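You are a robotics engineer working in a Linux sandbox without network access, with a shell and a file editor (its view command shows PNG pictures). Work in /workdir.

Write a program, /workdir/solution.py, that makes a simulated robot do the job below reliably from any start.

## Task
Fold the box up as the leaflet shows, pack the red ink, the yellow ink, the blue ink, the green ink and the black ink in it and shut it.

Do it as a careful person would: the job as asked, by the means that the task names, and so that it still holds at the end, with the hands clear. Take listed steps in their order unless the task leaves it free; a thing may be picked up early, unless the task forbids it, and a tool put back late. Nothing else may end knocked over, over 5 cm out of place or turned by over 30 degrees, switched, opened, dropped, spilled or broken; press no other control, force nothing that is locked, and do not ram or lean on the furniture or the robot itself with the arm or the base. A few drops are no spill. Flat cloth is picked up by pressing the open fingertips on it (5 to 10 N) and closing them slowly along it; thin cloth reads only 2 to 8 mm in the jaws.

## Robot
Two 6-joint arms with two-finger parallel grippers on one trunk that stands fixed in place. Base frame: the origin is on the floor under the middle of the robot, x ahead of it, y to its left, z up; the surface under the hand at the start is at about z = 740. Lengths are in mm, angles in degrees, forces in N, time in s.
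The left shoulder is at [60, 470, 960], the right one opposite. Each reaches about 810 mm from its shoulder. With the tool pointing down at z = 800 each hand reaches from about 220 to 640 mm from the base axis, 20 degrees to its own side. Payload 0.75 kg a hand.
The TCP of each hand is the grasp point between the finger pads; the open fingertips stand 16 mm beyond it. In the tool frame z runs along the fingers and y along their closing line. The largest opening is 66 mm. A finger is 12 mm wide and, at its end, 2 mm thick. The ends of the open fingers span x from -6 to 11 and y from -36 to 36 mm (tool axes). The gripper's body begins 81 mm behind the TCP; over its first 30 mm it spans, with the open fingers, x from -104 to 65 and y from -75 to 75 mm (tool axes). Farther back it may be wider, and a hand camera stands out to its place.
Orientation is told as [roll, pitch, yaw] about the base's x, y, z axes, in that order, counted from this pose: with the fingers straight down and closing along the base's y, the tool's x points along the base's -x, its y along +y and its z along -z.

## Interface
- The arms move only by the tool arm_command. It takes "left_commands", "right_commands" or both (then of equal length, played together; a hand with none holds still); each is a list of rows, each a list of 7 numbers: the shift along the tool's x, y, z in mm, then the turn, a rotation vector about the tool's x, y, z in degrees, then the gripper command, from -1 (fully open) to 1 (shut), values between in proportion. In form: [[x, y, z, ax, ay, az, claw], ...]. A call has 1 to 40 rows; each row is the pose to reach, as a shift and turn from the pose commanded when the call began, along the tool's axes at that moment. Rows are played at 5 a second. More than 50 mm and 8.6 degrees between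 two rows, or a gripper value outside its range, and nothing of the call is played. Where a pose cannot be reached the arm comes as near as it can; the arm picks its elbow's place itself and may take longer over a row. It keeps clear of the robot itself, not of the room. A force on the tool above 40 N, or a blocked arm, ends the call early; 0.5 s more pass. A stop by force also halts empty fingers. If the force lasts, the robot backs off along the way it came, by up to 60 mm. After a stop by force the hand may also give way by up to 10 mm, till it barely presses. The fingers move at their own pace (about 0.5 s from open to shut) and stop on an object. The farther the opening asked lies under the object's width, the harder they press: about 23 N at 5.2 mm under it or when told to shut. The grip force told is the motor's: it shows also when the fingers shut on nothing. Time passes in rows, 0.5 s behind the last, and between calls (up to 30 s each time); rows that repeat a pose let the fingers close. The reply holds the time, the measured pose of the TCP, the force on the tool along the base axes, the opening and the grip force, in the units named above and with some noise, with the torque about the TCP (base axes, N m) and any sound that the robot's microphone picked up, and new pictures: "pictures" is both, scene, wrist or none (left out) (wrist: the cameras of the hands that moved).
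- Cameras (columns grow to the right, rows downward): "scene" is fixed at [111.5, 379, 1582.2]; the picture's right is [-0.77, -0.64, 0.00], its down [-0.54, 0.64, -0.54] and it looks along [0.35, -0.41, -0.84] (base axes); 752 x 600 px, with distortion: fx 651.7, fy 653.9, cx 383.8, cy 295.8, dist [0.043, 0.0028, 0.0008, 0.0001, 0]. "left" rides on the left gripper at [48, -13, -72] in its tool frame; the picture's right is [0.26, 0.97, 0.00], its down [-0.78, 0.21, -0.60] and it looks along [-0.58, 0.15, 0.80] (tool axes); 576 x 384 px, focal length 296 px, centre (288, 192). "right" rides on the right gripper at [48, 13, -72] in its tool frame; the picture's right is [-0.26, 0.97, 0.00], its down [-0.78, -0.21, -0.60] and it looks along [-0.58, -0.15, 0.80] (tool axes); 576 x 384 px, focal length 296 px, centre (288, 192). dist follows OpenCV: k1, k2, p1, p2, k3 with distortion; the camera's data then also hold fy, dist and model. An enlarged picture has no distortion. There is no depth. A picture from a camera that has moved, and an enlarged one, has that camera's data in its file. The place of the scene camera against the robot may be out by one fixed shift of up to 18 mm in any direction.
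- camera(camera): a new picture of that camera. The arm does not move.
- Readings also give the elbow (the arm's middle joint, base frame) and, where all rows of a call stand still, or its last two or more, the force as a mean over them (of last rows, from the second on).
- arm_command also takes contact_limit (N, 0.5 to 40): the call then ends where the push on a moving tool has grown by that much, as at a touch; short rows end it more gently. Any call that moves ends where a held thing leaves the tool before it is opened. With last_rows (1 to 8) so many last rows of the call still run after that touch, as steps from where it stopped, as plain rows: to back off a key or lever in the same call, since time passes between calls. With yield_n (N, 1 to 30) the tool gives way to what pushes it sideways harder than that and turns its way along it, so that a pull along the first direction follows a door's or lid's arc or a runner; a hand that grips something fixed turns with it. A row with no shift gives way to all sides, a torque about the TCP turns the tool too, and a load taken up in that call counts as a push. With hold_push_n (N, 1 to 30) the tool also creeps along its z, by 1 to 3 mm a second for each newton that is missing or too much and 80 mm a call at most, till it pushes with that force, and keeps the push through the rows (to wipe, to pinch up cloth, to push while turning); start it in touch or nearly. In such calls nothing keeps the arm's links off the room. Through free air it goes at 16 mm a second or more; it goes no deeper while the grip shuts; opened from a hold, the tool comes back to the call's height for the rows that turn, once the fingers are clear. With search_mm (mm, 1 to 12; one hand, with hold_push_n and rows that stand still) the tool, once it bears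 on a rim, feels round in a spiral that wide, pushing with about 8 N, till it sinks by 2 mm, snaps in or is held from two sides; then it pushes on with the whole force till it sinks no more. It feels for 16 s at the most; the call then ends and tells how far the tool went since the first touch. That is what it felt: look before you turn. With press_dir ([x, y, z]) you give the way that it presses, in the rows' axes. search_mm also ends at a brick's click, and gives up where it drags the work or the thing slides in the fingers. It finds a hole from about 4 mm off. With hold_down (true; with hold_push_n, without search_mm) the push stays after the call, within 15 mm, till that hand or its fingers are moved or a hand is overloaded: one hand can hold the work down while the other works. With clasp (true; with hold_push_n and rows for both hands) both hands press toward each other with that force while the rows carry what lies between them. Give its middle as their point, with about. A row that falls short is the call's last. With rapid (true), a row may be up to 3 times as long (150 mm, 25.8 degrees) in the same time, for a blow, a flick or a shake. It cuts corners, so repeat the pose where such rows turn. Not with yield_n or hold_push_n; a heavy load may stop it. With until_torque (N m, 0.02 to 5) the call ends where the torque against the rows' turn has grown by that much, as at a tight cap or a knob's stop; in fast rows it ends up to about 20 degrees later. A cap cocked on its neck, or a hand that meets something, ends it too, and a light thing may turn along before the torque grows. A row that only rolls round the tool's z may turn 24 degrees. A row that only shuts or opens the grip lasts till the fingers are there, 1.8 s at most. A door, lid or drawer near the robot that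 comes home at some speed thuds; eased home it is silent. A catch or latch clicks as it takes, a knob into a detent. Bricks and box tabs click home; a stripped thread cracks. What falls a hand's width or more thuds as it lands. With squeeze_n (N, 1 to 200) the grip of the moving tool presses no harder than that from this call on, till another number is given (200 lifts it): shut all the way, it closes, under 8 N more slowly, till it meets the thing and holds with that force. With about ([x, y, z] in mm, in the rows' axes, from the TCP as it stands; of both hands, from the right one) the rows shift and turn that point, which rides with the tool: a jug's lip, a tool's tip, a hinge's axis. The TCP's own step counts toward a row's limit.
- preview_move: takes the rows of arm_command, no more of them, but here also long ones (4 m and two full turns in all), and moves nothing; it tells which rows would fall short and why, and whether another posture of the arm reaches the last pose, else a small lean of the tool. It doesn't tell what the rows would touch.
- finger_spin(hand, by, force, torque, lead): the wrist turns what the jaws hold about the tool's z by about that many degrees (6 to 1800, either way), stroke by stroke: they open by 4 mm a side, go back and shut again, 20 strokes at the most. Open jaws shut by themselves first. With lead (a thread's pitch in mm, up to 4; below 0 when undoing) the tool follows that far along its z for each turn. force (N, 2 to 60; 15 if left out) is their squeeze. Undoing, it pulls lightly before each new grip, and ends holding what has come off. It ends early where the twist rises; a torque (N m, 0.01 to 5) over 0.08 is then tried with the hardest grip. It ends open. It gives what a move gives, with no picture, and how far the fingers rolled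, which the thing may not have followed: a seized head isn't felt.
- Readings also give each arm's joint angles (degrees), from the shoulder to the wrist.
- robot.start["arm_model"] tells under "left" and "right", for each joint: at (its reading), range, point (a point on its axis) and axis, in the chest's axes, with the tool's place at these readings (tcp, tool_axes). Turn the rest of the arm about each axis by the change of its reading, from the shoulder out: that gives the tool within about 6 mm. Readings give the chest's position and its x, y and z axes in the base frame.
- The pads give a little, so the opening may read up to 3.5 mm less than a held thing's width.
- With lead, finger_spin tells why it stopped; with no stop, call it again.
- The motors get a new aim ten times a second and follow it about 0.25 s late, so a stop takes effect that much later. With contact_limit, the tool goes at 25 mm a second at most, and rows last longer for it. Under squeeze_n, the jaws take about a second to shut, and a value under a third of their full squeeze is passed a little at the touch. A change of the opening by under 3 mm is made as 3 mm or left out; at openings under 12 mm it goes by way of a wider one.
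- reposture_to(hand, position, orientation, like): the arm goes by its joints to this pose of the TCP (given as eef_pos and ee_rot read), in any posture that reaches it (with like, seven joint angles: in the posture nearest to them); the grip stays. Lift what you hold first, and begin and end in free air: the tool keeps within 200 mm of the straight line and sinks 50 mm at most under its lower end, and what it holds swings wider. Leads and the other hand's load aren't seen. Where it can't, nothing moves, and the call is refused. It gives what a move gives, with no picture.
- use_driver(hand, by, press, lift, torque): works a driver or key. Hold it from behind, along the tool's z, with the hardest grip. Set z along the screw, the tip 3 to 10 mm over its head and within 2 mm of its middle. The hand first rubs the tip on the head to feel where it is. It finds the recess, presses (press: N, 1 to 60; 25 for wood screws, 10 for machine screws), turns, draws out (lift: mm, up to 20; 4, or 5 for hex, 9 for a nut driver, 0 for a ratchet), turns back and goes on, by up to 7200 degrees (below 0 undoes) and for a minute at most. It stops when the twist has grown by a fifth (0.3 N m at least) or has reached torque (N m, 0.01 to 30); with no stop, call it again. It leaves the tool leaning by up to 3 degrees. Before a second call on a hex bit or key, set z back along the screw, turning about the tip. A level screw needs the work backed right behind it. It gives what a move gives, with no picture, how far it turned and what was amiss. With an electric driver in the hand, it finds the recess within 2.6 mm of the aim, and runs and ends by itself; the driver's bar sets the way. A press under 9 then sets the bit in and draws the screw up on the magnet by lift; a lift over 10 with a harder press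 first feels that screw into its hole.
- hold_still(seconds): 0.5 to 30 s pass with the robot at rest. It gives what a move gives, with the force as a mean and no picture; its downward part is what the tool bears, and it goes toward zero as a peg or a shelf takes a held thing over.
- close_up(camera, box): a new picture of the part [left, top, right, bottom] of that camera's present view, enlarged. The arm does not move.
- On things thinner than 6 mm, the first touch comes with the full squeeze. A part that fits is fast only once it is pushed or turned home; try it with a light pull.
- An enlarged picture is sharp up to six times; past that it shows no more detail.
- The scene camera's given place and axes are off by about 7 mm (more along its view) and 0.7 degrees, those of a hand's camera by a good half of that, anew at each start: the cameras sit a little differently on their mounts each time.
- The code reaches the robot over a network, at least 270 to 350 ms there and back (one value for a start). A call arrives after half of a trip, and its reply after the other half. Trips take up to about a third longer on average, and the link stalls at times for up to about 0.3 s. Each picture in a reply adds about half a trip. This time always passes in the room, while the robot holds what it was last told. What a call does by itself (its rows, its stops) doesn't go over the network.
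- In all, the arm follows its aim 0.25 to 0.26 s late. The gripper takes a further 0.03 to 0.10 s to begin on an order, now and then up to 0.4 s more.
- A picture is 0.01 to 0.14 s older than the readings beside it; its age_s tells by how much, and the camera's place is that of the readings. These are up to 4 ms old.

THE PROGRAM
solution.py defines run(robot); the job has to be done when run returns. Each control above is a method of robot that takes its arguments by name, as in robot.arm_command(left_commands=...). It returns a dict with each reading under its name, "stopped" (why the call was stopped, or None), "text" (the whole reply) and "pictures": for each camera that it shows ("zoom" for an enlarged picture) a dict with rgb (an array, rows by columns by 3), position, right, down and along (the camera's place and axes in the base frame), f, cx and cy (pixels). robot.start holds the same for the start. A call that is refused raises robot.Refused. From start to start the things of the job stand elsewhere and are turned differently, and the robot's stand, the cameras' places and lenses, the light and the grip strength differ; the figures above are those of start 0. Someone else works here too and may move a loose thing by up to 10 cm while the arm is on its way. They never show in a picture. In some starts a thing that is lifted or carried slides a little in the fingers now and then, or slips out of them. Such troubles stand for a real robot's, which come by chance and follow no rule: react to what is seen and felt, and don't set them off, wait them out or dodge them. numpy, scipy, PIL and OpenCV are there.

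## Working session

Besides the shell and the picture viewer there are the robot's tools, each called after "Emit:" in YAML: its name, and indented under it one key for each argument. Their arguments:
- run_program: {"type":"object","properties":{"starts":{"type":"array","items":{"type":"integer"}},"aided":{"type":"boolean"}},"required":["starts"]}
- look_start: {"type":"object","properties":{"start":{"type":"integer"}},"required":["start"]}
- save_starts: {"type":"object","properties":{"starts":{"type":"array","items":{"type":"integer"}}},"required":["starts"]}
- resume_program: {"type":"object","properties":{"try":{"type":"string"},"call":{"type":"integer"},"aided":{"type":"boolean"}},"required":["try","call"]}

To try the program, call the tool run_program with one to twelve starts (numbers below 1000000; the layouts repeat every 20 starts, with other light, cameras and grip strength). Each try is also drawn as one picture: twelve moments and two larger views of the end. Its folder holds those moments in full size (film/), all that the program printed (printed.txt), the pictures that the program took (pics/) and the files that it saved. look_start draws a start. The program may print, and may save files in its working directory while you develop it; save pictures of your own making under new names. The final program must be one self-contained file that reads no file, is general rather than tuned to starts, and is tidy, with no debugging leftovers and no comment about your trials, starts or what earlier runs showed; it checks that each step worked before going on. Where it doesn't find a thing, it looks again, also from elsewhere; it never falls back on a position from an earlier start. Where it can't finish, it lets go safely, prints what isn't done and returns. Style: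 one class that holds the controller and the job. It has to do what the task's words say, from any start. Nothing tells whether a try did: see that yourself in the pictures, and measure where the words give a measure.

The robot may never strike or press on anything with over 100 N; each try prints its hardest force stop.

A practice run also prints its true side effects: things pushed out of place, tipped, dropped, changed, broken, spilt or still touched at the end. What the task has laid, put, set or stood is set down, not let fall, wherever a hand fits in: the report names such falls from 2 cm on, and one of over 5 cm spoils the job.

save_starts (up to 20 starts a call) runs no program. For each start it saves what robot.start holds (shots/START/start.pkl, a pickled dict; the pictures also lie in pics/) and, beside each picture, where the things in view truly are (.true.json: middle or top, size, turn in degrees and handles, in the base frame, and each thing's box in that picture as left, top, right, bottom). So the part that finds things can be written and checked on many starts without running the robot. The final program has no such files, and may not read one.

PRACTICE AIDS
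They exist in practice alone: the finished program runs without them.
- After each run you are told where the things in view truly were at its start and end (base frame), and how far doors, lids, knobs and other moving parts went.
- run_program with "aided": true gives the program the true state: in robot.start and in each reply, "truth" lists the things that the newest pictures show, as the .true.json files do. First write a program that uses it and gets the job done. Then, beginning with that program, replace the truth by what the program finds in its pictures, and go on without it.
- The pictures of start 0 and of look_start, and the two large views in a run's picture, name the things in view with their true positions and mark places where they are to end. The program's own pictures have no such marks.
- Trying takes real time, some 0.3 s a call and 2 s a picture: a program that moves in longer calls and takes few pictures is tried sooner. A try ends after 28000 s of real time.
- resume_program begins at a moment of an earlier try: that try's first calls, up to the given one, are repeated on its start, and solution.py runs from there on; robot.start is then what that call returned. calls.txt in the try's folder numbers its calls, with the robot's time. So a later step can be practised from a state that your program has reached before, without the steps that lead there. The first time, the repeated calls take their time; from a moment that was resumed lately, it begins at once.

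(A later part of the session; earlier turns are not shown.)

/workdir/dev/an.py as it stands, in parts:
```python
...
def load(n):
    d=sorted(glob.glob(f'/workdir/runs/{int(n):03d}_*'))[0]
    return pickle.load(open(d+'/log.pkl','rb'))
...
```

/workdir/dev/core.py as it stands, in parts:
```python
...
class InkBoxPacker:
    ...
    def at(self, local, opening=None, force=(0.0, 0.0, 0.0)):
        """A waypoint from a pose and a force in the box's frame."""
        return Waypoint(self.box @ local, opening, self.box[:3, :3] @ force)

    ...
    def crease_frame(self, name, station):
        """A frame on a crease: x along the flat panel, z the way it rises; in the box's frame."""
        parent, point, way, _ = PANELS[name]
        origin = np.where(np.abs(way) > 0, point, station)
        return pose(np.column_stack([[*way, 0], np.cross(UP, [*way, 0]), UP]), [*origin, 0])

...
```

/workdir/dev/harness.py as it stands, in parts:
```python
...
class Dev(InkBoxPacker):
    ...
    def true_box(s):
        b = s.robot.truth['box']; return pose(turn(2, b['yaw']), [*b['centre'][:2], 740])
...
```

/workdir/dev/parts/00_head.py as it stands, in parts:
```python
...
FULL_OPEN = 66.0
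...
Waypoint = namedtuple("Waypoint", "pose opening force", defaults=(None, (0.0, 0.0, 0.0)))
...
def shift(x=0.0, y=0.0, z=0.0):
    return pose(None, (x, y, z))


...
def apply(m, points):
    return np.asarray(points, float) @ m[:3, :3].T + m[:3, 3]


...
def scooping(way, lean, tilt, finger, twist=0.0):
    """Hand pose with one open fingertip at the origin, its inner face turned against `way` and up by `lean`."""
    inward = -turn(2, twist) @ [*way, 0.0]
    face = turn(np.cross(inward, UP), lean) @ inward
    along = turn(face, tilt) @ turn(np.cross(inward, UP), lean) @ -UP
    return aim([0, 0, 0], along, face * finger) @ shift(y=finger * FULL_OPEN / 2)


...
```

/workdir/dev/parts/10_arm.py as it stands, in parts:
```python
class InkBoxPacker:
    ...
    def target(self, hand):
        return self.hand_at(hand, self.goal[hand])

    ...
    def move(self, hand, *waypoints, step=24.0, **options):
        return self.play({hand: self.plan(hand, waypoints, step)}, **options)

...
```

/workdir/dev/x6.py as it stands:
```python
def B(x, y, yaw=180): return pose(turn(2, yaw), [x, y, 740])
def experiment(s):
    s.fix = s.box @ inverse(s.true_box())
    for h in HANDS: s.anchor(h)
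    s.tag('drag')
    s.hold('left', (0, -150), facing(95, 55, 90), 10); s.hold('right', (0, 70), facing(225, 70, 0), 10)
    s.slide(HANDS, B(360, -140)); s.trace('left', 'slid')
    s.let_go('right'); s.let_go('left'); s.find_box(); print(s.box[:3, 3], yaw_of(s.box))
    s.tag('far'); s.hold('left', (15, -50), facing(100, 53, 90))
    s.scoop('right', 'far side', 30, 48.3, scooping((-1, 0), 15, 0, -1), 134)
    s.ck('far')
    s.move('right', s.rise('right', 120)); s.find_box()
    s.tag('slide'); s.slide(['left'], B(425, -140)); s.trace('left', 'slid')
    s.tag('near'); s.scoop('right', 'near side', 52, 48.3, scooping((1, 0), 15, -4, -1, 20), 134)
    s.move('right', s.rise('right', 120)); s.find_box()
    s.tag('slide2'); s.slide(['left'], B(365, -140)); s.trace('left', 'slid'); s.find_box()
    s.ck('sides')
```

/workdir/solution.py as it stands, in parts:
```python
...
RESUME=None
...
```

```bash
cd /workdir/dev; cat harness.py geom.py opt.py o1.py an.py x1.py; cat ../pr
```

```text
import pickle, traceback, time, os
np.set_printoptions(precision=1, suppress=True, linewidth=200)
class Spy:
    def __init__(s, robot, n0=0):
        s._r = robot; s.start = robot.start; s.Refused = robot.Refused; s.n = n0; s.log = []; s.truth = {}; s.tag = ''; s.job = None
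        s.note('start', {}, robot.start)
    def note(s, name, kw, r):
        for t in r.get('truth', []) or []: s.truth[t['name']] = dict(t, n=s.n)
        e = {k: v for k, v in r.items() if k != 'text'}; e.setdefault('pictures', {})
        extra = [l for l in r['text'].split('\n') if not l.startswith(('time_s', 'left_', 'right_', 'chest', 'left joints', 'right joints')) and 'times; it has' not in l]
        if extra and name not in ('start', 'camera', 'close_up'): print('   !', s.n, s.tag, extra)
        e.update(tag=s.tag, call=name, n=s.n, extra=extra)
        j = s.job
        if j is not None: e.update(force=dict(j.force), angles=dict(getattr(j, 'angles', {})), opening=dict(j.opening), command=dict(j.command), goal={h: j.goal[h].copy() for h in HANDS}, lead={h: j.lead[h].copy() for h in HANDS}, box=None if j.box is None else j.box.copy())
        s.log.append(e)
    def __getattr__(s, name):
        f = getattr(s._r, name)
        def call(**kw):
            r = f(**kw); s.n += 1; s.note(name, kw, r); return r
        return call
class Dev(InkBoxPacker):
    def ck(s, name):
        d = {k: v for k, v in s.__dict__.items() if k != 'robot'}
        pickle.dump((s.robot.n, d, s.robot.truth), open(f'ck_{name}.pkl', 'wb')); print('CK', name, s.robot.n, 't', s.reading['time_s'])
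    def tag(s, t): s.robot.tag = t
    def true_box(s):
        b = s.robot.truth['box']; return pose(turn(2, b['yaw']), [*b['centre'][:2], 740])
    def ang(s):
        short = lambda n: ''.join(w[0] for w in n.split()[1:]) if n != 'box lid' else 'lid'
        return ' '.join(f"{short(n)}={t['now']:.0f}" + ('' if t['n'] == s.robot.n else '?') for n, t in sorted(s.robot.truth.items()) if 'now' in t and abs(t['now']) >= 0.5)
    def show(s, hand, note=''):
        W, G = inverse(s.box) @ s.where(hand), inverse(s.box) @ s.target(hand)
        print(s.robot.n, s.robot.tag, note, hand[0], 'at', W[:3, 3], 'err', W[:3, 3] - G[:3, 3], 'F', s.box[:3, :3].T @ s.reading[hand + '_force'], 'op', s.reading[hand + '_opening'])
    def snap(s, note='', c=(0, 0, 20), r=190):
        s.robot.tag = note or s.robot.tag
        s.scene_view(apply(s.box, np.array(c) + r * np.array([[1, 0, 0], [-1, 0, 0], [0, 1, 0], [0, -1, 0], [.7, .7, 0], [-.7, .7, 0], [.7, -.7, 0], [-.7, -.7, 0]])))
        b = s.robot.truth.get('box')
        print(s.robot.n, note, '|', s.ang(), '|', b and (b['centre'], b['yaw'], b['tilt']))
def run(robot):
    if RESUME:
        n, d, truth = pickle.loads(RESUME)
        spy = Spy(robot, n); job = Dev.__new__(Dev); job.__dict__.update(d); job.robot = spy; job.__dict__.setdefault('force', {h: np.zeros(3) for h in HANDS}); job.__dict__.setdefault('angles', {}); spy.truth = dict(truth, **spy.truth)
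    else:
        spy = Spy(robot); job = Dev(spy)
    spy.job = job
    try: experiment(job)
    except Exception: print(traceback.format_exc()[-1500:])
    finally:
        pickle.dump(spy.log, open('log.pkl', 'wb')); job.ck('end')
def _find_box(s, *a, **k):
    if getattr(s, 'dry', False): return
    s.wait(0.5)
    for h in HANDS: s.robot.camera(camera=h)
    s.scene_view(apply(s.box, [[x, y, z] for x in (-150, 150) for y in (-180, 260) for z in (0, 60)]))
    s.box = s.fix @ s.true_box()
def _trace(s, hand, note, frame=np.eye(4), attitude=np.eye(4)):
    if getattr(s, 'dry', False): return
    B = s.fix @ s.true_box(); W = inverse(frame) @ inverse(B) @ s.where(hand) @ inverse(attitude); d = inverse(s.box) @ B
    print(s.robot.n, note, W[:3, 3].round().astype(int), 'F', ((B @ frame)[:3, :3].T @ s.reading[hand + '_force']).round().astype(int), s.ang(), 'd(%.0f %.0f %.0f)' % (d[0, 3], d[1, 3], yaw_of(d)),
          'op%.0f/%.0f' % (s.reading[hand + '_opening'], s.reading[hand + '_finger_force']) if 1 < s.opening[hand] < 65 else '')
Dev.trace = _trace
if not hasattr(InkBoxPacker, 'find_box'): Dev.find_box = _find_box
import sys; sys.path.insert(0,'/workdir/dev')
from core import *
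from scipy.spatial import cKDTree
def boxpts(x,y,z,st=9):
    g=[np.linspace(a,b,max(2,int(abs(b-a)/st)+1)) for a,b in (x,y,z)]
    P=np.stack(np.meshgrid(*g,indexing='ij'),-1); m=np.ones(P.shape[:3],bool); m[1:-1,1:-1,1:-1]=False
    return P[m]
def finger(o,s,b0=0):
    P=[]
    for b in np.r_[0,3,6,np.arange(10,76,6.5)]:
        if b<b0: continue
        for x in np.linspace(-4.8-.33*b,4.8+.36*min(b,68),2+int(b/12)):
            P+=[(x,s*(o/2+.09*b),-b),(x,s*(o/2+2.7+.33*min(b,65)),-b)]
    return np.array(P)
_c={}
def body(h,o):
    k=(h,round(o))
    if k not in _c:
        cy=-14 if h=='left' else 14
        _c[k]=np.vstack([boxpts((-24,20),(-75,75),(-125,-97)),boxpts((-28,24),(-26,26),(-150,-125)),boxpts((-32,28),(-36,36),(-235,-150),14),
          boxpts((-107,-60),(-24,24),(-152,-108)),boxpts((-60,-24),(-15,15),(-140,-115)),boxpts((42,64),(cy-11,cy+11),(-108,-84)),boxpts((20,42),(cy-4,cy+4),(-112,-98))]+
          [boxpts((-22,20),(s*(o/2+3),s*(o/2+22)),(-97,-75)) for s in(-1,1)])
    return _c[k]
def cloud(h,o,b0=0): return np.vstack([body(h,o),finger(o,1,b0),finger(o,-1,b0)])
def forearm(j,h,q):
    e,w,_=j.links(h,q); return e+(w-e)*np.linspace(0,1,10)[:,None]
def env_clear(P,xl=565):
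    plat=np.linalg.norm(np.maximum(np.c_[P[:,0]-182,P[:,2]-835,800-P[:,2]],0),axis=1)
    leaf=-(P[:,0]-xl)*np.cos(np.radians(25))+(P[:,2]-740)*np.sin(np.radians(25))
    return plat.min(),leaf.min()
class Mock:
    class Refused(Exception): pass
    def __init__(s,job,start): s.j=job; s.start=start; s.t=0; s.worst={}
    def reply(s):
        j=s.j; r=dict(stopped=None,text='',time_s=s.t,pictures={})
        for h in HANDS:
            M=j.links(h,j.goal[h])[2]; r[h+'_eef_pos']=M[:3,3]; r[h+'_ee_rot']=Rotation.from_matrix(M[:3,:3]@np.diag([-1.,1,-1])).as_euler('xyz',degrees=True)
            q=j.goal[h]*JOINT_SIGN[h]; r[h+'_joint angles']=[q[0],q[1],0,*q[2:]]; r[h+'_force']=np.zeros(3); r[h+'_opening']=j.opening[h]; r[h+'_finger_force']=0
        return r
    def arm_command(s,**k):
        for key in ('left_commands','right_commands'):
            if key in k:
                R=[np.eye(4)]+[small_pose(np.array(r[:6])) for r in k[key]]
                for a,b in zip(R,R[1:]):
                    w=inverse(a)@b
                    if np.linalg.norm(w[:3,3])>50 or np.linalg.norm(rotation_vector(w))>8.6: print('ROW LIMIT',key,np.linalg.norm(w[:3,3]),np.linalg.norm(rotation_vector(w)))
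        s.t+=.9+.2*len(k.get('left_commands',k.get('right_commands'))); return s.reply()
    def hold_still(s,seconds): s.t+=seconds+.4; return s.reply()
    def reposture_to(s,**k): s.t+=2; return s.reply()
def dry(xl):
    import pickle
    ns={'__name__':'sol'}; exec(open('/workdir/solution.py').read(),ns)
    Dev=ns['Dev']; n,d,truth=pickle.loads(ns['RESUME']); j=Dev.__new__(Dev); j.__dict__.update(d); j.__dict__.setdefault('force',{h:np.zeros(3) for h in HANDS}); j.__dict__.setdefault('angles',{})
    m=Mock(j,dict(j.reading,pictures={},text='')); spy=ns['Spy'](m,n); spy.truth=truth; j.robot=spy; spy.job=j
    Dev.snap=lambda *a,**k: None; Dev.hand_view=lambda *a,**k: None; Dev.show=lambda *a,**k: None; Dev.ck=lambda *a,**k: None; j.dry=True
    play=Dev.play; worst={}
    def chk(s,plans,**k):
        n=max(map(len,plans.values())); prev=dict(s.goal)
        for i in range(n):
            C={};w={}
            for h in HANDS:
                q,o=plans[h][min(i,len(plans[h])-1)][:2] if h in plans else (s.goal[h],s.opening[h])
                M=s.hand_at(h,q); C[h]=apply(M,cloud(h,o)); F=forearm(s,h,q)
                if h in plans:
                    a=env_clear(C[h],xl); b=env_clear(F,xl)
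                    w[h[0]+'plat']=min(a[0],b[0]-40); w[h[0]+'leaf']=min(a[1],b[1]-40); w[h[0]+'low']=apply(M,body(h,o))[:,2].min()-740
                    w[h[0]+'q5']=abs(q[4]); w[h[0]+'-dq']=-abs(q-prev[h]).max(); prev[h]=q
            w['hands']=cKDTree(C['left']).query(C['right'])[0].min()
            W=worst.setdefault(spy.tag,{})
            for k_,v in w.items(): W[k_]=min(W.get(k_,1e9),v)
        return play(s,plans,**k)
    Dev.play=chk
    ns['print']=lambda *a,**k: None
    try: ns['experiment'](j)
    except Exception:
        import traceback; print(spy.tag,traceback.format_exc()[-500:])
    for t,w in worst.items(): print(t,' '.join(f'{k}={v:.0f}' for k,v in w.items() if (v<-12 if 'dq' in k else v<(20 if 'q5' in k else 45))))
    print('time',round(m.t))
if __name__=='__main__': dry(float(sys.argv[1]) if len(sys.argv)>1 else 585)
import pickle,itertools
from geom import *
np.set_printoptions(precision=0,suppress=True,linewidth=200)
class R: start=pickle.load(open('/workdir/shots/11/start.pkl','rb'))
J=InkBoxPacker(R)
def panel_cloud(angles,skip=()):
    P=[]
    for n,M in panel_poses(angles).items():
        if n in skip: continue
        poly=PANELS[n][3].astype(np.float32); lo,hi=poly.min(0),poly.max(0)
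        g=np.stack(np.meshgrid(*[np.linspace(a,b,int((b-a)/6)+2) for a,b in zip(lo,hi)]),-1).reshape(-1,2)
        g=g[[cv2.pointPolygonTest(poly,(float(x),float(y)),True)>-.5 for x,y in g]]
        P.append(apply(M,np.c_[g,0*g[:,0]+1.5]))
    return np.vstack(P)
def arm_cloud(h,q,o,b0=0):
    M=J.hand_at(h,q); e,w,_=J.links(h,q); a=unit(w-e); u=unit(np.cross(a,UP)); v=np.cross(a,u)
    ring=np.array([np.cos(t)*u+np.sin(t)*v for t in np.arange(0,6.28,.78)])*36
    return np.vstack([apply(M,cloud(h,o,b0)),(forearm(J,h,q)[:,None]+ring).reshape(-1,3)])
def B(x,y,yaw=180): return pose(turn(2,yaw),[x,y,740])
def margins(h,box,path,other=None,panels=None,xl=560,b0=35):
    m=dict(reach=99,q5=99,roll=99,plat=99,leaf=99,hand=99,box=99,low=99); q=None
    for i,(M,o) in enumerate(path):
        try: q=J.posture(h,box@M) if q is None else J.joints_for(h,box@M,q)
        except OutOfReach: return None
        C=arm_cloud(h,q,o,b0); p,l=env_clear(C,xl)
        v=dict(reach=(69-q[1])*4,q5=min(abs(q[4])-8,120-q[4])*1.5,roll=(171-max(abs(q[3]),abs(q[5]))),plat=p,leaf=l,low=apply(box@M,body(h,o))[:,2].min()-743)
        if other is not None: v['hand']=other.query(C,distance_upper_bound=99)[0].min()-5
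        if panels is not None: v['box']=panels.query(apply(inverse(box),C),distance_upper_bound=99)[0].min()*2
        for k in v: m[k]=min(m[k],v[k])
    return m
def search(f,grid,n=5,cap=30):
    out=[]
    for p in itertools.product(*grid):
        ms=[]
        for m in f(*p):
            if m is None: break
            ms.append(m)
        else:
            m={k:min(x[k] for x in ms) for k in ms[0]}
            out.append((min(min(m.values()),cap)+.02*sum(min(v,40) for v in m.values()),p,m))
    for s,p,m in sorted(out,key=lambda t:-t[0])[:n]: print('  ',p,' '.join(f'{k}={v:.0f}' for k,v in m.items() if v<45))
    if not out: print('   none')
def facing(az,dip,roll=0):
    return aim([0,0,0],heading(az,dip),heading(az+90,0))@pose(turn(2,roll))
def scoop(way,phi,psi,flip,chi=0):
    t=-turn(2,chi)@np.array([*way,0.]); n=np.cos(np.radians(phi))*t+np.sin(np.radians(phi))*UP
    z=turn(n,psi)@(np.sin(np.radians(phi))*t-np.cos(np.radians(phi))*UP)
    return aim([0,0,0],z,n*flip)@shift(y=33*flip)
def tree(h,box,M,o): return cKDTree(arm_cloud(h,J.posture(h,box@M),o))
from opt import *
Y=(-170,-120)
s,x0=1,425
T={y0:tree('left',B(x0,y0),shift(15,-50,3)@facing(100,52,90),0) for y0 in Y}
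def f(phi,psi,flip,y,chi):
    for y0 in T:
        yield margins('right',B(x0,y0),[(shift(s*x,y,z)@scoop((s,0),phi,psi,flip,chi),66) for x,z in((152,4),(152,60),(125,5),(91,36),(62,22))],T[y0])
search(f,[(15,),(-8,0),(1,-1),(30,55),(-20,-10,0,10,20)],5)
for M in (scoop((1,0),15,0,1,0),scoop((1,0),15,0,-1,0)): print(J.posture('right',B(425,-150)@shift(150,30,4)@M),J.posture('right',B(425,-150)@shift(62,30,22)@M))
print(J.posture('right',B(360,-150)@shift(-150,30,4)@scoop((-1,0),15,0,-1)),J.posture('right',B(360,-150)@shift(-150,30,4)@scoop((-1,0),15,0,1)))
print('wings')
Ang={'near side':90,'far side':90,'front wall':90,'wall top':90,'inner wall':90,**{n:90 for n in PANELS if n.endswith(' ear')}}
PC=cKDTree(panel_cloud(Ang,skip=['floor','lid','back wall','near wing','far wing','flap']))
def f(az,dip,roll):
    for x0 in (370,415): yield margins('left',B(x0,20),[(shift(0,165,3)@facing(az,dip,roll),0)],None,PC)
search(f,[(95,105,115),(45,50,55),(-90,90)],3)
for s,x0 in((-1,370),(1,415)):
    T=tree('left',B(x0,20),shift(0,165,3)@facing(105,52,90),0)
    def f(phi,psi,flip,y,chi):
        yield margins('right',B(x0,20),[(shift(s*x,y,z)@scoop((s,0),phi,psi,flip,chi),66) for x,z in((140,4),(140,60),(115,5),(87,30),(58,12))],T)
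    print(s); search(f,[(15,),(-30,-15,0,15,30),(1,-1),(215,),(-15,0,15)],3)
def f(phi,psi,flip,y,chi):
    yield margins('right',B(400,20),[(shift(y,x,z)@scoop((0,1),phi,psi,flip,chi),66) for x,z in((306,4),(306,60),(280,5),(253,30),(224,12))],tree('left',B(400,20),shift(0,165,3)@facing(105,52,90),0))
search(f,[(15,25,35),(-15,0,15),(1,-1),(0,),(0,)],3)
import sys,glob,pickle
sys.path.insert(0,'/workdir/dev')
from lib0 import *
def load(n):
    d=sorted(glob.glob(f'/workdir/runs/{int(n):03d}_*'))[0]
    return pickle.load(open(d+'/log.pkl','rb'))
def proj(c,P):
    P=np.asarray(P,float); d=P-c['position']; z=d@c['along']; x=d@c['right']/z; y=d@c['down']/z
    if 'dist' in c:
        k1,k2,p1,p2,k3=c['dist']; r=x*x+y*y; f=1+k1*r+k2*r*r+k3*r**3
        x,y=x*f+2*p1*x*y+p2*(r+2*x*x),y*f+p1*(r+2*y*y)+2*p2*x*y
    return np.stack([c['cx']+c['f']*x,c['cy']+c.get('fy',c['f'])*y],-1)
def sheet(ims,cols,w=None,out='/workdir/v.png',labels=None):
    ims=[np.ascontiguousarray(i) for i in ims]
    if w: ims=[cv2.resize(i,(w,int(i.shape[0]*w/i.shape[1])),interpolation=cv2.INTER_AREA) for i in ims]
    H=max(i.shape[0] for i in ims); W=max(i.shape[1] for i in ims)
    S=np.zeros((H*((len(ims)+cols-1)//cols),W*cols,3),np.uint8)
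    for k,i in enumerate(ims):
        i=i.copy()
        if labels: cv2.putText(i,str(labels[k]),(4,16),0,0.55,(255,0,255),2)
        S[k//cols*H:k//cols*H+i.shape[0],k%cols*W:k%cols*W+i.shape[1]]=i
    Image.fromarray(S).save(out)
def pics(L,cams=('zoom','left','right','scene')):
    return [(f"{i}:{e['tag']}",c,p) for i,e in enumerate(L) for c,p in e['pictures'].items() if c in cams]
if __name__=='__main__':
    L=load(sys.argv[1]); cams=sys.argv[2].split(',')
    P=pics(L,cams)
    if len(sys.argv)>5: P=eval('P['+sys.argv[5]+']')
    sheet([p['rgb'] for _,_,p in P],int(sys.argv[3]),int(sys.argv[4]),labels=[t for t,_,_ in P])
def calib(s):
    s.box = s.true_box(); s.lays = [s.box.copy()]; s.calibration_views = []
    s.nominal_mount = dict(s.mount); s.camera_on_tips = {h: inverse(s.tool[h]) @ s.mount[h] for h in HANDS}
    s.park = {h: aim([330, sg * 430, 1000], heading(0, 90), [0, 1, 0]) for h, sg in (('left', 1), ('right', -1))}
    s.play({h: s.plan_swing(h, s.park[h]) for h in HANDS})
    for h, sg in (('left', -1), ('right', 1)):
        c = apply(s.box, [0, -40 if h == 'left' else 20, 0]); views = []
        az0 = np.degrees(np.arctan2(*(c - s.shoulder[h])[1::-1]))
        for az, dip, roll, dist in ((0, 70, 0, 230), (35, 55, 60, 170), (-40, 60, -70, 170), (0, 45, 100, 150), (20, 75, -100, 130), (-25, 50, 20, 120)):
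            d = heading(az0 + sg * az, dip); M = aim(c, d, heading(az0 + sg * az + 90, 0)) @ pose(turn(2, sg * roll))
            M[:3, 3] = c - dist * unit(M[:3, :3] @ [-0.35, 0, 1])
            M[2, 3] = max(M[2, 3], 820)
            for k in range(20):
                try: s.tag('cal'); s.swing(h, M); break
                except OutOfReach: M[:3, 3] -= 15 * heading(az0, 0)
            v = s.prepare(s.hand_view(h)); views.append(v)
            t0 = time.time()
            cam, v['match'], q = s.fit_camera(v, s.lays[0], search=12 if len(views) == 1 else 6); v['lay'] = 0
            E = inverse(v['pose']) @ cam
            if q > 0.5: s.calibration_views.append(v)
            rms, x = s.solve_calibration()
            print(h, k, 'q %.2f' % q, len(v['match'][0]), E[:3, 3], rotation_vector(E), 'rms %.2f' % rms, 'dt %.1f' % (time.time() - t0))
        s.tool[h] = shift(2.3, 0, FINGERTIP); s.mount[h] = s.nominal_mount[h]
        s.camera_on_tips[h] = s.fit_fingers(h, views); s.nominal_mount[h] = s.tool[h] @ s.camera_on_tips[h]
        rms, x = s.solve_calibration(); print(rms, x); print(s.tool[h][:3, 3])
        s.swing(h, s.park[h])
    s.box = s.lays[0]; print(s.box[:3, 3], yaw_of(s.box))
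    for v in s.calibration_views:
        for k in ('rgb', 'red', 'warmth', 'dark'): v.pop(k)
def experiment(s):
    calib(s); s.ck('cal')
#!/bin/bash
d=$(ls -d /workdir/runs/$(printf %03d $1)_* | head -1); grep -v '^\.\.\.\.' $d/printed.txt | grep -v '^$' | cut -c1-${2:-260}
```

View /workdir/start0/pics/000_scene.png

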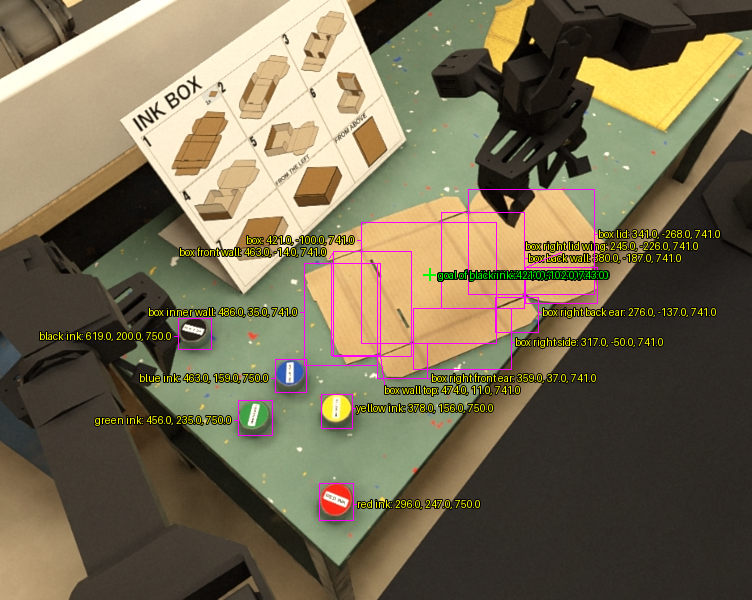

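```bash
cd /workdir/dev; sed -i "s/facing(95, 55, 90), 10)/facing(80, 62, 0), 10)/" x6.py; python3 build.py x6.py 5 cal; python3 geom.py
```

```text
resume 005_start11 call 39
drag rq5=12
far lplat=40 llow=37 lq5=20 rleaf=42
slide lplat=44 llow=37
near rplat=15 hands=22
slide2 llow=37
time 112
```

Emit:
resume_program:
  try: "005_start11"
  call: 39
  aided: true

```text
start 11: the program ran to its end; ended at 228 s after 62 calls; force stops 0; side effects: inkbox is still touched; picture: runs/015_start11/film.png
truly, at the start (base frame, mm): box middle [357.0, -140.0, 741.0], turned -172.0 degrees; red ink middle [418.0, 112.0, 750.0], turned 122.0 degrees; box inside top [357.0, -141.0, 743.0], turned -172.0 degrees; yellow ink middle [327.0, 200.0, 750.0], turned 66.0 degrees; blue ink middle [513.0, 68.0, 750.0], turned 91.0 degrees; green ink middle [403.0, 196.0, 750.0], turned -58.0 degrees; box front wall middle [343.0, -45.0, 741.0], turned to -0.0 degrees (shut 90.0, open 0.0); box wall top middle [339.0, -18.0, 741.0], turned to -0.0 degrees (shut 90.0, open 0.0); box inner wall middle [335.0, 9.0, 741.0], turned to 0.0 degrees (shut 90.0, open 0.0); box right front ear middle [229.0, -59.0, 741.0], turned to -0.0 degrees (shut 90.0, open 0.0); box right side middle [242.0, -156.0, 741.0], turned to 0.0 degrees (shut 90.0, open 0.0); box left front ear middle [457.0, -27.0, 741.0], turned to -0.0 degrees (shut 90.0, open 0.0); box left side middle [471.0, -123.0, 741.0], turned to 0.0 degrees (shut 90.0, open 0.0); box back wall middle [370.0, -234.0, 741.0], turned to -0.0 degrees (shut 90.0, open 0.0); box right back ear middle [256.0, -250.0, 741.0], turned to 0.0 degrees (shut 90.0, open 0.0); box left back ear middle [484.0, -218.0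, 741.0], turned to 0.0 degrees (shut 90.0, open 0.0)
truly, at the end (base frame, mm): box middle [373.0, -139.0, 741.0], turned -177.0 degrees; red ink middle [418.0, 112.0, 750.0], turned 122.0 degrees; box inside top [373.0, -141.0, 743.0], turned -177.0 degrees; blue ink middle [513.0, 68.0, 750.0], turned 91.0 degrees; green ink middle [403.0, 196.0, 750.0], turned -58.0 degrees; black ink middle [572.0, 154.0, 750.0], turned 37.0 degrees; box front wall middle [368.0, -44.0, 742.0], turned to 0.2 degrees (shut 90.0, open 0.0); box wall top middle [367.0, -16.0, 742.0], turned to -0.1 degrees (shut 90.0, open 0.0); box inner wall middle [365.0, 11.0, 742.0], turned to 0.0 degrees (shut 90.0, open 0.0); box right front ear middle [253.0, -47.0, 742.0], turned to 0.1 degrees (shut 90.0, open 0.0); box right side middle [257.0, -145.0, 742.0], turned to 0.6 degrees (shut 90.0, open 0.0); box left front ear middle [466.0, -37.0, 764.0], turned to 0.0 degrees (shut 90.0, open 0.0); box left side middle [471.0, -135.0, 765.0], turned to 72.9 degrees (shut 90.0, open 0.0); box right back ear middle [262.0, -240.0, 742.0], turned to 0.1 degrees (shut 90.0, open 0.0); box back wall middle [377.0, -235.0, 741.0], turned to 0.0 degrees (shut 90.0, open 0.0); box left back ear middle [475.0, -230.0, 764.0], turned to 0.1 degrees (shut 90.0, open 0.0)
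truly, parts that move: box front wall turns from 90 (shut) to 0 (open) degrees: -0 at the start, -0 to 0.8 on the way, 0.2 at the end; box wall top turns from 90 (shut) to 0 (open) degrees: -0 at the start, -0.1 to -0 on the way, -0.1 at the end; box inner wall turns from 90 (shut) to 0 (open) degrees: 0 at the start, 0 to 0.1 on the way, 0 at the end; box right front ear turns from 90 (shut) to 0 (open) degrees: -0 at the start, -0 to 0.1 on the way, 0.1 at the end; box right side turns from 90 (shut) to 0 (open) degrees: 0 at the start, 0 to 0.9 on the way, 0.6 at the end; box left front ear turns from 90 (shut) to 0 (open) degrees: -0 at the start, -0 to -0 on the way, 0 at the end; box left side turns from 90 (shut) to 0 (open) degrees: 0 at the start, 0 to 127 on the way, 72.9 at the end; box back wall turns from 90 (shut) to 0 (open) degrees: -0 at the start, -0 to -0 on the way, 0 at the end
48 slid [  -3 -149    5] F [ 5 -3 16]  d(-2 0 4) 
[ 360.1 -142.4  740. ] -175.6178685667599
64 down [60 -1  2] F [-13  -8  11]  d(0 0 -0) 
65 in [47 -1  2] F [21  6 -4]  d(0 0 -0) 
66 popped [64  2 39] F [-8 -4  3] ls=2 d(3 1 -1) 
68 under [48  2  2] F [16  7 -2] ls=2 d(3 1 -1) 
69 top [-15   6  26] F [12  6  1] ls=126 d(6 2 -3) 
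70 set [-16   6  27] F [ 9  3 -1] ls=127 d(6 2 -3) 
71 away [38  7 68] F [ 1  1 -6] ls=74 d(6 2 -3) 
CK far 71 t 172.7
77 slid [ 15 -53   3] F [ 7 -6 26] fw=1 ls=73 d(2 2 -1) 
84 down [61  1  2] F [ 1  0 16] fw=1 ls=73 d(0 0 -0) 
85 in [51 -1  3] F [11  9  2] fw=1 ls=73 rs=1 d(-3 -1 1) 
86 popped [64 -2 40] F [-3 -5 -5] fw=1 ls=73 d(-3 -1 1) 
88 under [49 -1  3] F [11  4  3] fw=1 ls=73 d(-3 -1 1) 
89 top [-19   2  23] F [5 4 3] fw=1 ls=73 rs=1 d(-4 -1 1) 
90 set [-21   1  23] F [3 3 3] fw=1 ls=73 rs=1 d(-4 -1 1) 
91 away [35 -1 69] F [-2 -1 -5] fw=1 ls=73 rs=1 d(-4 -1 1) 
97 slid [ 19 -55   4] F [-2  2 10] ls=73 rs=1 d(-7 1 3) 
CK sides 101 t 226.2
CK end 101 t 226.2
```

```bash
cd /workdir/dev; python3 an.py 15 zoom,right 4 480
```

```text
(no output)
```

View /workdir/v.png

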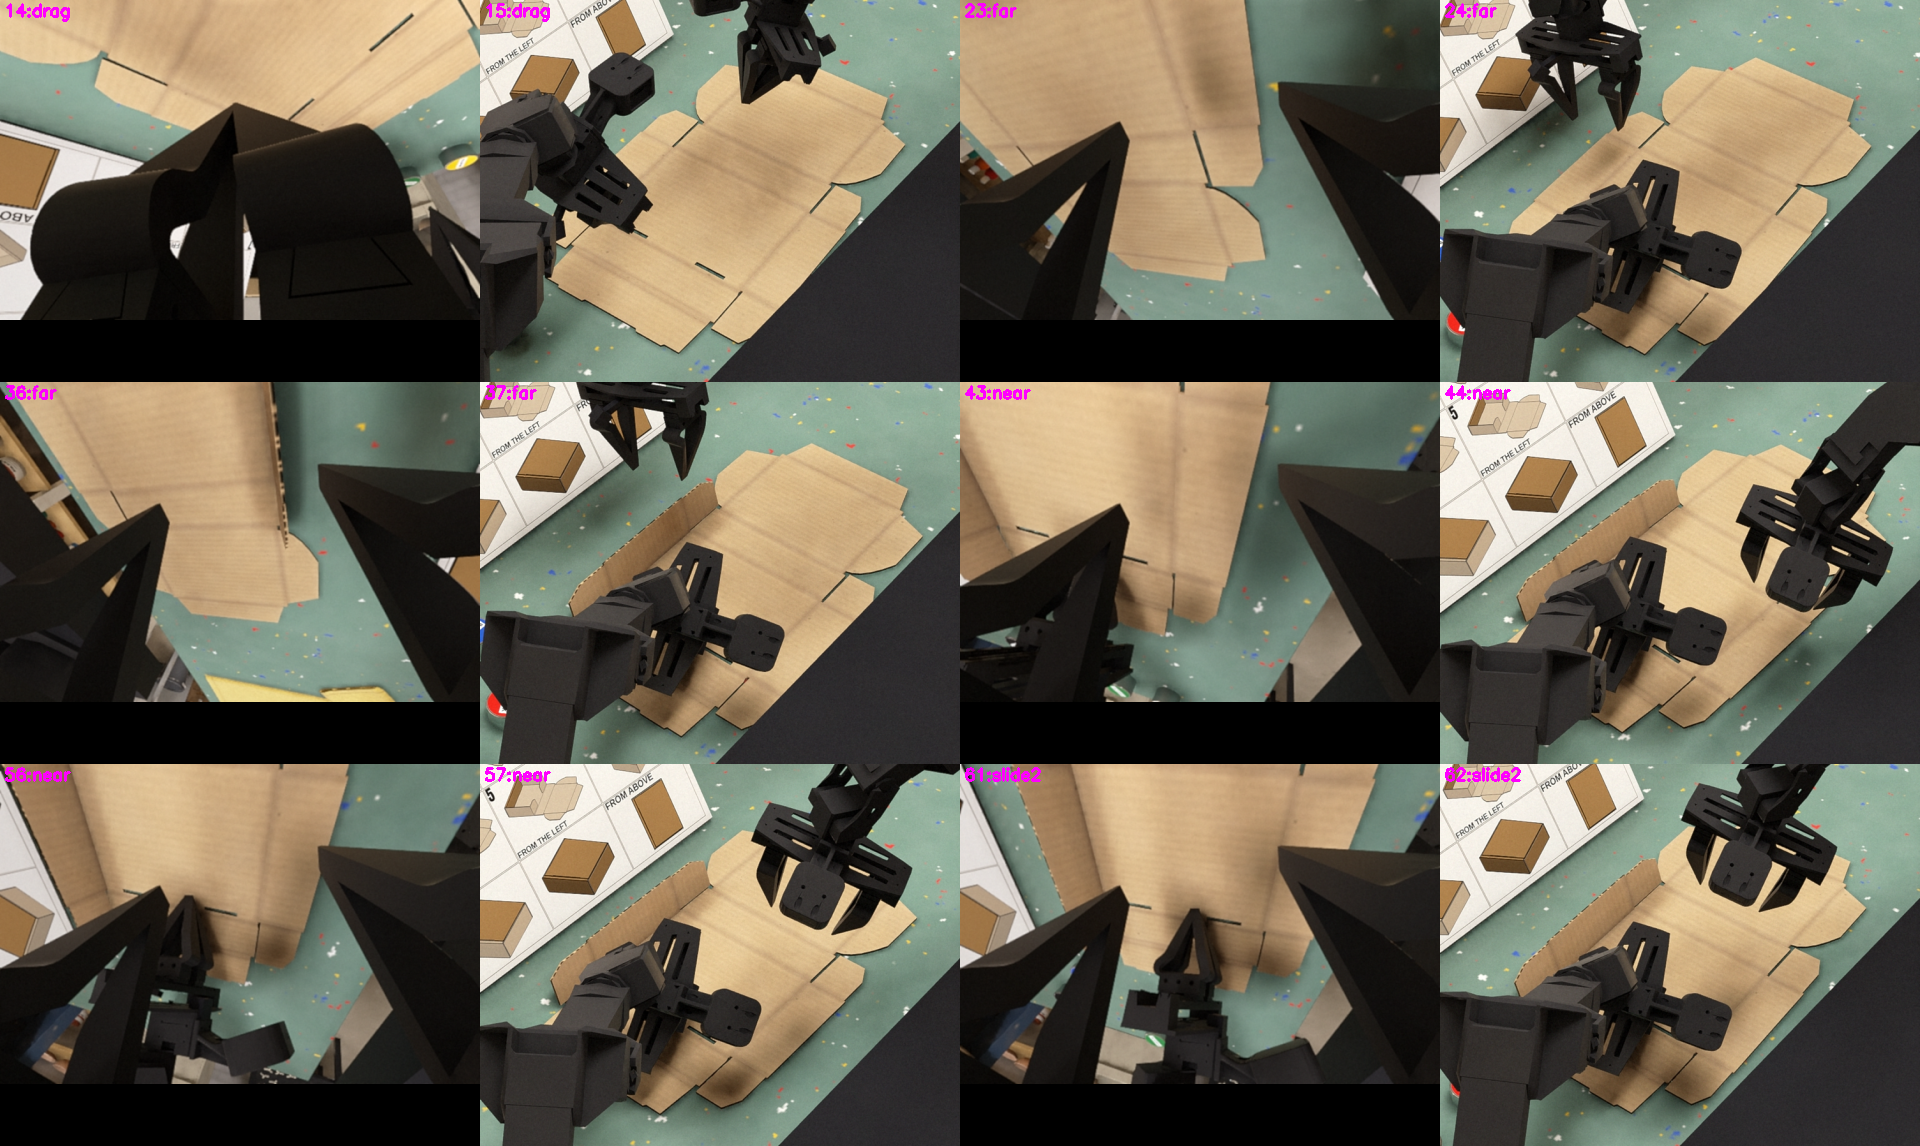

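```bash
cd /workdir/dev; cat > x7.py <<'E'
def experiment(s):
    s.fix = pickle.loads(RESUME)[1]['fix']
    hand, width = 'right', 48.3
    frame = s.crease_frame('near side', 52)
    H = s.target('left'); s.move('left', Waypoint(H, None, (-3, 0, -26)))
    for lean, tilt, twist, down, push in [(15, -4, 20, 8, 7), (8, 4, 20, 8, 7), (5, 0, 10, 8, 7), (15, 0, 10, 8, 7), (25, 0, 10, 8, 7), (0, 0, 10, 8, 7)]:
        attitude = scooping((1, 0), lean, tilt, -1, twist)
        def point(x, z, push=0.0, lift=0.0):
            return s.at(shift(*apply(frame, [x, 0, z])) @ attitude, FULL_OPEN, frame[:3, :3] @ [-push, 0, lift])
        def tr(n): s.trace(hand, n, frame, attitude)
        if not getattr(s, 'dry', False): s.box = s.fix @ s.true_box()
        print('---', lean, tilt, twist, down, push)
        s.move(hand, point(width + 12, 25), point(width + 12, 8), point(width + 12, 1, lift=-down), step=8); tr('down')
        s.move(hand, point(width - 1, 1, 1, -down), point(width - 1, 1, push, -down), step=4); tr('in')
        s.move(hand, point(width - 1, 1, push, 0), point(width - 1.2, 5, push, 1), step=2); tr('up5')
        s.move(hand, point(width - 2, 11, push, 1), step=2); tr('up11')
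        s.move(hand, point(width - 2, 11), point(width + 10, 11), step=5); tr('off')
        s.move(hand, point(width + 10, 25), point(width - 8, 25), point(width - 8, 4, lift=-4), point(width - 8, 25), step=8); tr('flat')
E
python3 build.py x7.py 15 83; python3 geom.py
```

```text
resume 015_start11 call 83
 llow=37 hands=10 rplat=0 r-dq=-13
time 80
```

```bash
cd /workdir/dev; sed -i "s/(25, 0, 10, 8, 7), /(15, 4, 20, 8, 7), /" x7.py; python3 build.py x7.py 15 83; python3 geom.py
```

```text
resume 015_start11 call 83
 llow=37 hands=10 rplat=8 rq5=17
time 80
```

Emit:
resume_program:
  try: "015_start11"
  call: 83
  aided: true

```text
start 11: the program ran to its end; ended at 271 s after 37 calls; force stops 1, the hardest at 40 N; side effects: inkbox is still touched; picture: runs/016_start11/film.png
truly, at the start (base frame, mm): box middle [357.0, -140.0, 741.0], turned -172.0 degrees; red ink middle [418.0, 112.0, 750.0], turned 122.0 degrees; box inside top [357.0, -141.0, 743.0], turned -172.0 degrees; yellow ink middle [327.0, 200.0, 750.0], turned 66.0 degrees; blue ink middle [513.0, 68.0, 750.0], turned 91.0 degrees; green ink middle [403.0, 196.0, 750.0], turned -58.0 degrees; box front wall middle [343.0, -45.0, 741.0], turned to -0.0 degrees (shut 90.0, open 0.0); box wall top middle [339.0, -18.0, 741.0], turned to -0.0 degrees (shut 90.0, open 0.0); box inner wall middle [335.0, 9.0, 741.0], turned to 0.0 degrees (shut 90.0, open 0.0); box right front ear middle [229.0, -59.0, 741.0], turned to -0.0 degrees (shut 90.0, open 0.0); box right side middle [242.0, -156.0, 741.0], turned to 0.0 degrees (shut 90.0, open 0.0); box left front ear middle [457.0, -27.0, 741.0], turned to -0.0 degrees (shut 90.0, open 0.0); box left side middle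 [471.0, -123.0, 741.0], turned to 0.0 degrees (shut 90.0, open 0.0); box back wall middle [370.0, -234.0, 741.0], turned to -0.0 degrees (shut 90.0, open 0.0); box right back ear middle [256.0, -250.0, 741.0], turned to 0.0 degrees (shut 90.0, open 0.0); box left back ear middle [484.0, -218.0, 741.0], turned to 0.0 degrees (shut 90.0, open 0.0)
truly, at the end (base frame, mm): box middle [457.0, -137.0, 741.0], turned -177.0 degrees; green ink middle [403.0, 196.0, 750.0], turned -58.0 degrees; black ink middle [572.0, 154.0, 750.0], turned 37.0 degrees; box right side middle [342.0, -142.0, 742.0], turned to 1.3 degrees (shut 90.0, open 0.0); box right back ear middle [346.0, -237.0, 742.0], turned to 0.0 degrees (shut 90.0, open 0.0); box right front ear middle [338.0, -45.0, 742.0], turned to 0.1 degrees (shut 90.0, open 0.0); box front wall middle [453.0, -41.0, 742.0], turned to 0.1 degrees (shut 90.0, open 0.0); box wall top middle [452.0, -14.0, 742.0], turned to -0.1 degrees (shut 90.0, open 0.0); box inner wall middle [451.0, 13.0, 742.0], turned to 0.0 degrees (shut 90.0, open 0.0); box back wall middle [462.0, -233.0, 741.0], turned to -0.0 degrees (shut 90.0, open 0.0); box right lid wing middle [361.0, -331.0, 742.0], turned to 0.3 degrees (shut 90.0, open 0.0); box left front ear middle [552.0, -35.0, 764.0], turned to 0.0 degrees (shut 90.0, open 0.0); box left side middle [556.0, -133.0, 765.0], turned to 73.0 degrees (shut 90.0, open 0.0); box lid middle [466.0, -323.0, 741.0], turned to 0.0 degrees (shut 90.0, open 0.0); box left back ear middle [560.0, -228.0, 764.0], turned to 0.1 degrees (shut 90.0, open 0.0); box lid flap middle [470.0, -409.0, 742.0], turned to 0.0 degrees (shut 90.0, open 0.0)
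truly, parts that move: box front wall turns from 90 (shut) to 0 (open) degrees: -0 at the start, -0 to 0.8 on the way, 0.1 at the end; box wall top turns from 90 (shut) to 0 (open) degrees: -0 at the start, -0.1 to -0 on the way, -0.1 at the end; box inner wall turns from 90 (shut) to 0 (open) degrees: 0 at the start, 0 to 0.1 on the way, 0 at the end; box right front ear turns from 90 (shut) to 0 (open) degrees: -0 at the start, -0 to 0.1 on the way, 0.1 at the end; box right side turns from 90 (shut) to 0 (open) degrees: 0 at the start, 0 to 1.3 on the way, 1.3 at the end; box left front ear turns from 90 (shut) to 0 (open) degrees: -0 at the start, -0 to -0 on the way, 0 at the end; box left side turns from 90 (shut) to 0 (open) degrees: 0 at the start, 0 to 127 on the way, 73 at the end; box back wall turns from 90 (shut) to 0 (open) degrees: -0 at the start, -0.1 to -0 on the way, -0 at the end
2 2 0] fw=1 ls=73 d(-6 -2 2) 
   ! 99  ['stops so far: 1, the hardest at 40 N']
99 up5 [47 -8 13] F [ 0  0 -7] fw=1 ls=73 d(-8 -2 2) 
   ! 100  ['stops so far: 1, the hardest at 40 N']
100 up11 [47 -8 20] F [ 0  1 -6] fw=1 ls=73 d(-8 -2 2) 
   ! 101  ['stops so far: 1, the hardest at 40 N']
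101 off [64 -7 16] F [-5 -6 -5] fw=1 ls=73 d(-8 -2 2) 
   ! 102  ['stops so far: 1, the hardest at 40 N']
102 flat [48 -5 30] F [ 1  0 -6] fw=1 ls=73 d(-8 -2 2) 
--- 15 0 10 8 7
   ! 103  ['stops so far: 1, the hardest at 40 N']
103 down [60 -2  2] F [-1 -2  5] fw=1 ls=73 d(0 0 -0) 
   ! 104  ['stops so far: 1, the hardest at 40 N']
104 in [49 -3  4] F [3 3 1] fw=1 ls=73 rs=1 d(-4 -3 2) 
   ! 105  ['stops so far: 1, the hardest at 40 N']
105 up5 [ 45 -10  14] F [ 0 -1 -7] fw=1 ls=73 rs=1 d(-5 -3 3) 
   ! 106  ['stops so far: 1, the hardest at 40 N']
106 up11 [ 45 -10  20] F [ 0 -1 -7] fw=1 ls=73 rs=1 d(-5 -3 3) 
   ! 107  ['stops so far: 1, the hardest at 40 N']
107 off [62 -9 17] F [-6 -6 -5] fw=1 ls=73 rs=1 d(-5 -3 3) 
   ! 108  ['stops so far: 1, the hardest at 40 N']
108 flat [45 -7 30] F [ 1  0 -7] fw=1 ls=73 rs=1 d(-5 -3 3) 
--- 15 4 20 8 7
   ! 109  ['stops so far: 1, the hardest at 40 N']
109 down [59  0  2] F [-2 -1  5] fw=1 ls=73 rs=1 d(0 0 -0) 
   ! 110  ['stops so far: 1, the hardest at 40 N']
110 in [51 -3  3] F [4 1 1] fw=1 ls=73 rs=1 d(-5 -2 2) 
   ! 111  ['stops so far: 1, the hardest at 40 N']
111 up5 [47 -5 15] F [ 1  0 -6] fw=0 ls=73 rs=1 d(-9 -2 1) 
   ! 112  ['stops so far: 1, the hardest at 40 N']
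112 up11 [47 -5 20] F [ 2  1 -7] fw=0 ls=73 rs=1 d(-9 -2 1) 
   ! 113  ['stops so far: 1, the hardest at 40 N']
113 off [64 -4 17] F [-7 -6 -5] fw=0 ls=73 rs=1 d(-9 -2 1) 
   ! 114  ['stops so far: 1, the hardest at 40 N']
114 flat [47 -3 30] F [ 1  0 -7] fw=0 ls=73 rs=1 d(-9 -2 1) 
--- 0 0 10 8 7
   ! 115  ['stops so far: 1, the hardest at 40 N']
115 down [59 -2  4] F [2 2 8] fw=0 ls=73? rs=1 d(0 0 -0) 
   ! 116  ['stops so far: 1, the hardest at 40 N']
116 in [50  2  5] F [7 4 2] ls=73? rs=1 d(-10 1 -2) 
   ! 117  ['stops so far: 1, the hardest at 40 N']
117 up5 [45  0 14] F [ 0  0 -6] ls=73? rs=1 d(-11 -0 -2) 
   ! 118  ['stops so far: 1, the hardest at 40 N']
118 up11 [45  1 20] F [-1 -1 -7] ls=73? rs=1 d(-11 -0 -2) 
   ! 119  ['stops so far: 1, the hardest at 40 N']
119 off [64  1 16] F [-6 -6 -4] ls=73? rs=1 d(-11 -0 -2) 
   ! 120  ['stops so far: 1, the hardest at 40 N']
120 flat [46  2 31] F [ 0  0 -6] ls=73? rs=1 d(-11 -0 -2) 
CK end 120 t 270.9
```

```bash
cd /workdir/dev; ../pr 16 | grep -v 'stops so far: 1, the hardest at 40 N.\]$' | head -30; python3 - <<'E'
import pickle
L=pickle.load(open('/workdir/runs/016_start11/log.pkl','rb'))
for e in L[:10]: print(e['n'],e.get('left_force'),e.get('right_force'),e.get('left_eef_pos'),e.get('stopped'),e['extra'][:3])
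E
```

```text
--- 15 -4 20 8 7
85 down [61  1  2] F [ 1  3 19] fw=1 ls=73 d(0 0 -0) 
   ! 86  ['stops so far: 1, the hardest at 40 N', 'stopped in row 6 (right hand): the force on the tool passed its limit at 40 N (the readings are from after the stop); the commanded pose is now the measured one']
86 in [62  1  2] F [ 2 -1  7] fw=1 ls=73 d(-1 -0 -0) 
87 up5 [39 -6 13] F [ 1  1 -6] fw=1 ls=73 d(-1 1 -0) 
88 up11 [39 -7 19] F [ 0 -1 -7] fw=1 ls=73 d(-1 1 -0) 
89 off [56 -6 17] F [-5 -6 -5] fw=1 ls=73 d(-1 1 -0) 
90 flat [39 -4 29] F [ 0  1 -7] fw=1 ls=73 d(-1 1 -0) 
--- 8 4 20 8 7
91 down [59 -1  2] F [-1 -3  3] fw=1 ls=73 d(0 0 -0) 
92 in [51 -1  3] F [2 1 1] fw=1 ls=73 d(-10 -1 -0) 
93 up5 [48 -5 13] F [ 0 -2 -6] fw=1 ls=73 d(-11 -1 -0) 
94 up11 [48 -5 19] F [ 1  0 -7] fw=1 ls=73 d(-11 -1 -0) 
95 off [65 -4 17] F [-5 -6 -5] fw=1 ls=73 d(-11 -1 -0) 
96 flat [48 -3 30] F [ 1  0 -7] fw=1 ls=73 d(-11 -1 -0) 
--- 5 0 10 8 7
97 down [60 -2  1] F [-2 -1  3] fw=1 ls=73 d(0 0 -0) 
98 in [50 -4  2] F [2 2 0] fw=1 ls=73 d(-6 -2 2) 
99 up5 [47 -8 13] F [ 0  0 -7] fw=1 ls=73 d(-8 -2 2) 
100 up11 [47 -8 20] F [ 0  1 -6] fw=1 ls=73 d(-8 -2 2) 
101 off [64 -7 16] F [-5 -6 -5] fw=1 ls=73 d(-8 -2 2) 
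102 flat [48 -5 30] F [ 1  0 -6] fw=1 ls=73 d(-8 -2 2) 
--- 15 0 10 8 7
103 down [60 -2  2] F [-1 -2  5] fw=1 ls=73 d(0 0 -0) 
104 in [49 -3  4] F [3 3 1] fw=1 ls=73 rs=1 d(-4 -3 2) 
105 up5 [ 45 -10  14] F [ 0 -1 -7] fw=1 ls=73 rs=1 d(-5 -3 3) 
106 up11 [ 45 -10  20] F [ 0 -1 -7] fw=1 ls=73 rs=1 d(-5 -3 3) 
107 off [62 -9 17] F [-6 -6 -5] fw=1 ls=73 rs=1 d(-5 -3 3) 
108 flat [45 -7 30] F [ 1  0 -7] fw=1 ls=73 rs=1 d(-5 -3 3) 
--- 15 4 20 8 7
83 [-5.0, 3.3, 25.7] [1.1, 0.9, 5.0] [393.8, -86.0, 759.1] None []
84 [2.6, -2.0, 30.5] [0.3, 1.0, 3.6] [393.8, -86.1, 759.0] None []
85 [2.0, -1.8, 29.9] [-1.4, -3.0, 18.7] [394.0, -86.1, 759.0] None []
86 [-4.8, 5.3, 3.2] [-1.9, 1.2, 7.3] [394.3, -86.1, 759.5] stopped in row 6 (right hand): the force on the tool passed its limit at 40 N (the readings are from after the stop); the commanded pose is now the measured one ['stops so far: 1, the hardest at 40 N', 'stopped in row 6 (right hand): the force on the tool passed its limit at 40 N (the readings are from after the stop); the commanded pose is now the measured one']
87 [-3.2, 3.6, 0.2] [-0.8, -1.3, -6.4] [394.4, -86.4, 760.1] None ['stops so far: 1, the hardest at 40 N']
88 [-3.5, 3.4, -0.7] [-0.3, 0.9, -7.1] [394.5, -86.4, 760.2] None ['stops so far: 1, the hardest at 40 N']
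89 [-2.5, 3.6, 0.8] [4.9, 6.0, -5.5] [394.6, -86.4, 760.3] None ['stops so far: 1, the hardest at 40 N']
90 [-0.4, 1.2, 0.4] [-0.4, -0.9, -7.1] [394.7, -86.5, 760.3] None ['stops so far: 1, the hardest at 40 N']
91 [-0.9, 0.8, 0.3] [0.9, 2.7, 3.4] [394.6, -86.5, 760.2] None ['stops so far: 1, the hardest at 40 N']
92 [0.1, 1.2, 0.0] [-1.6, -1.0, 0.9] [394.5, -86.5, 760.1] None ['stops so far: 1, the hardest at 40 N']
```

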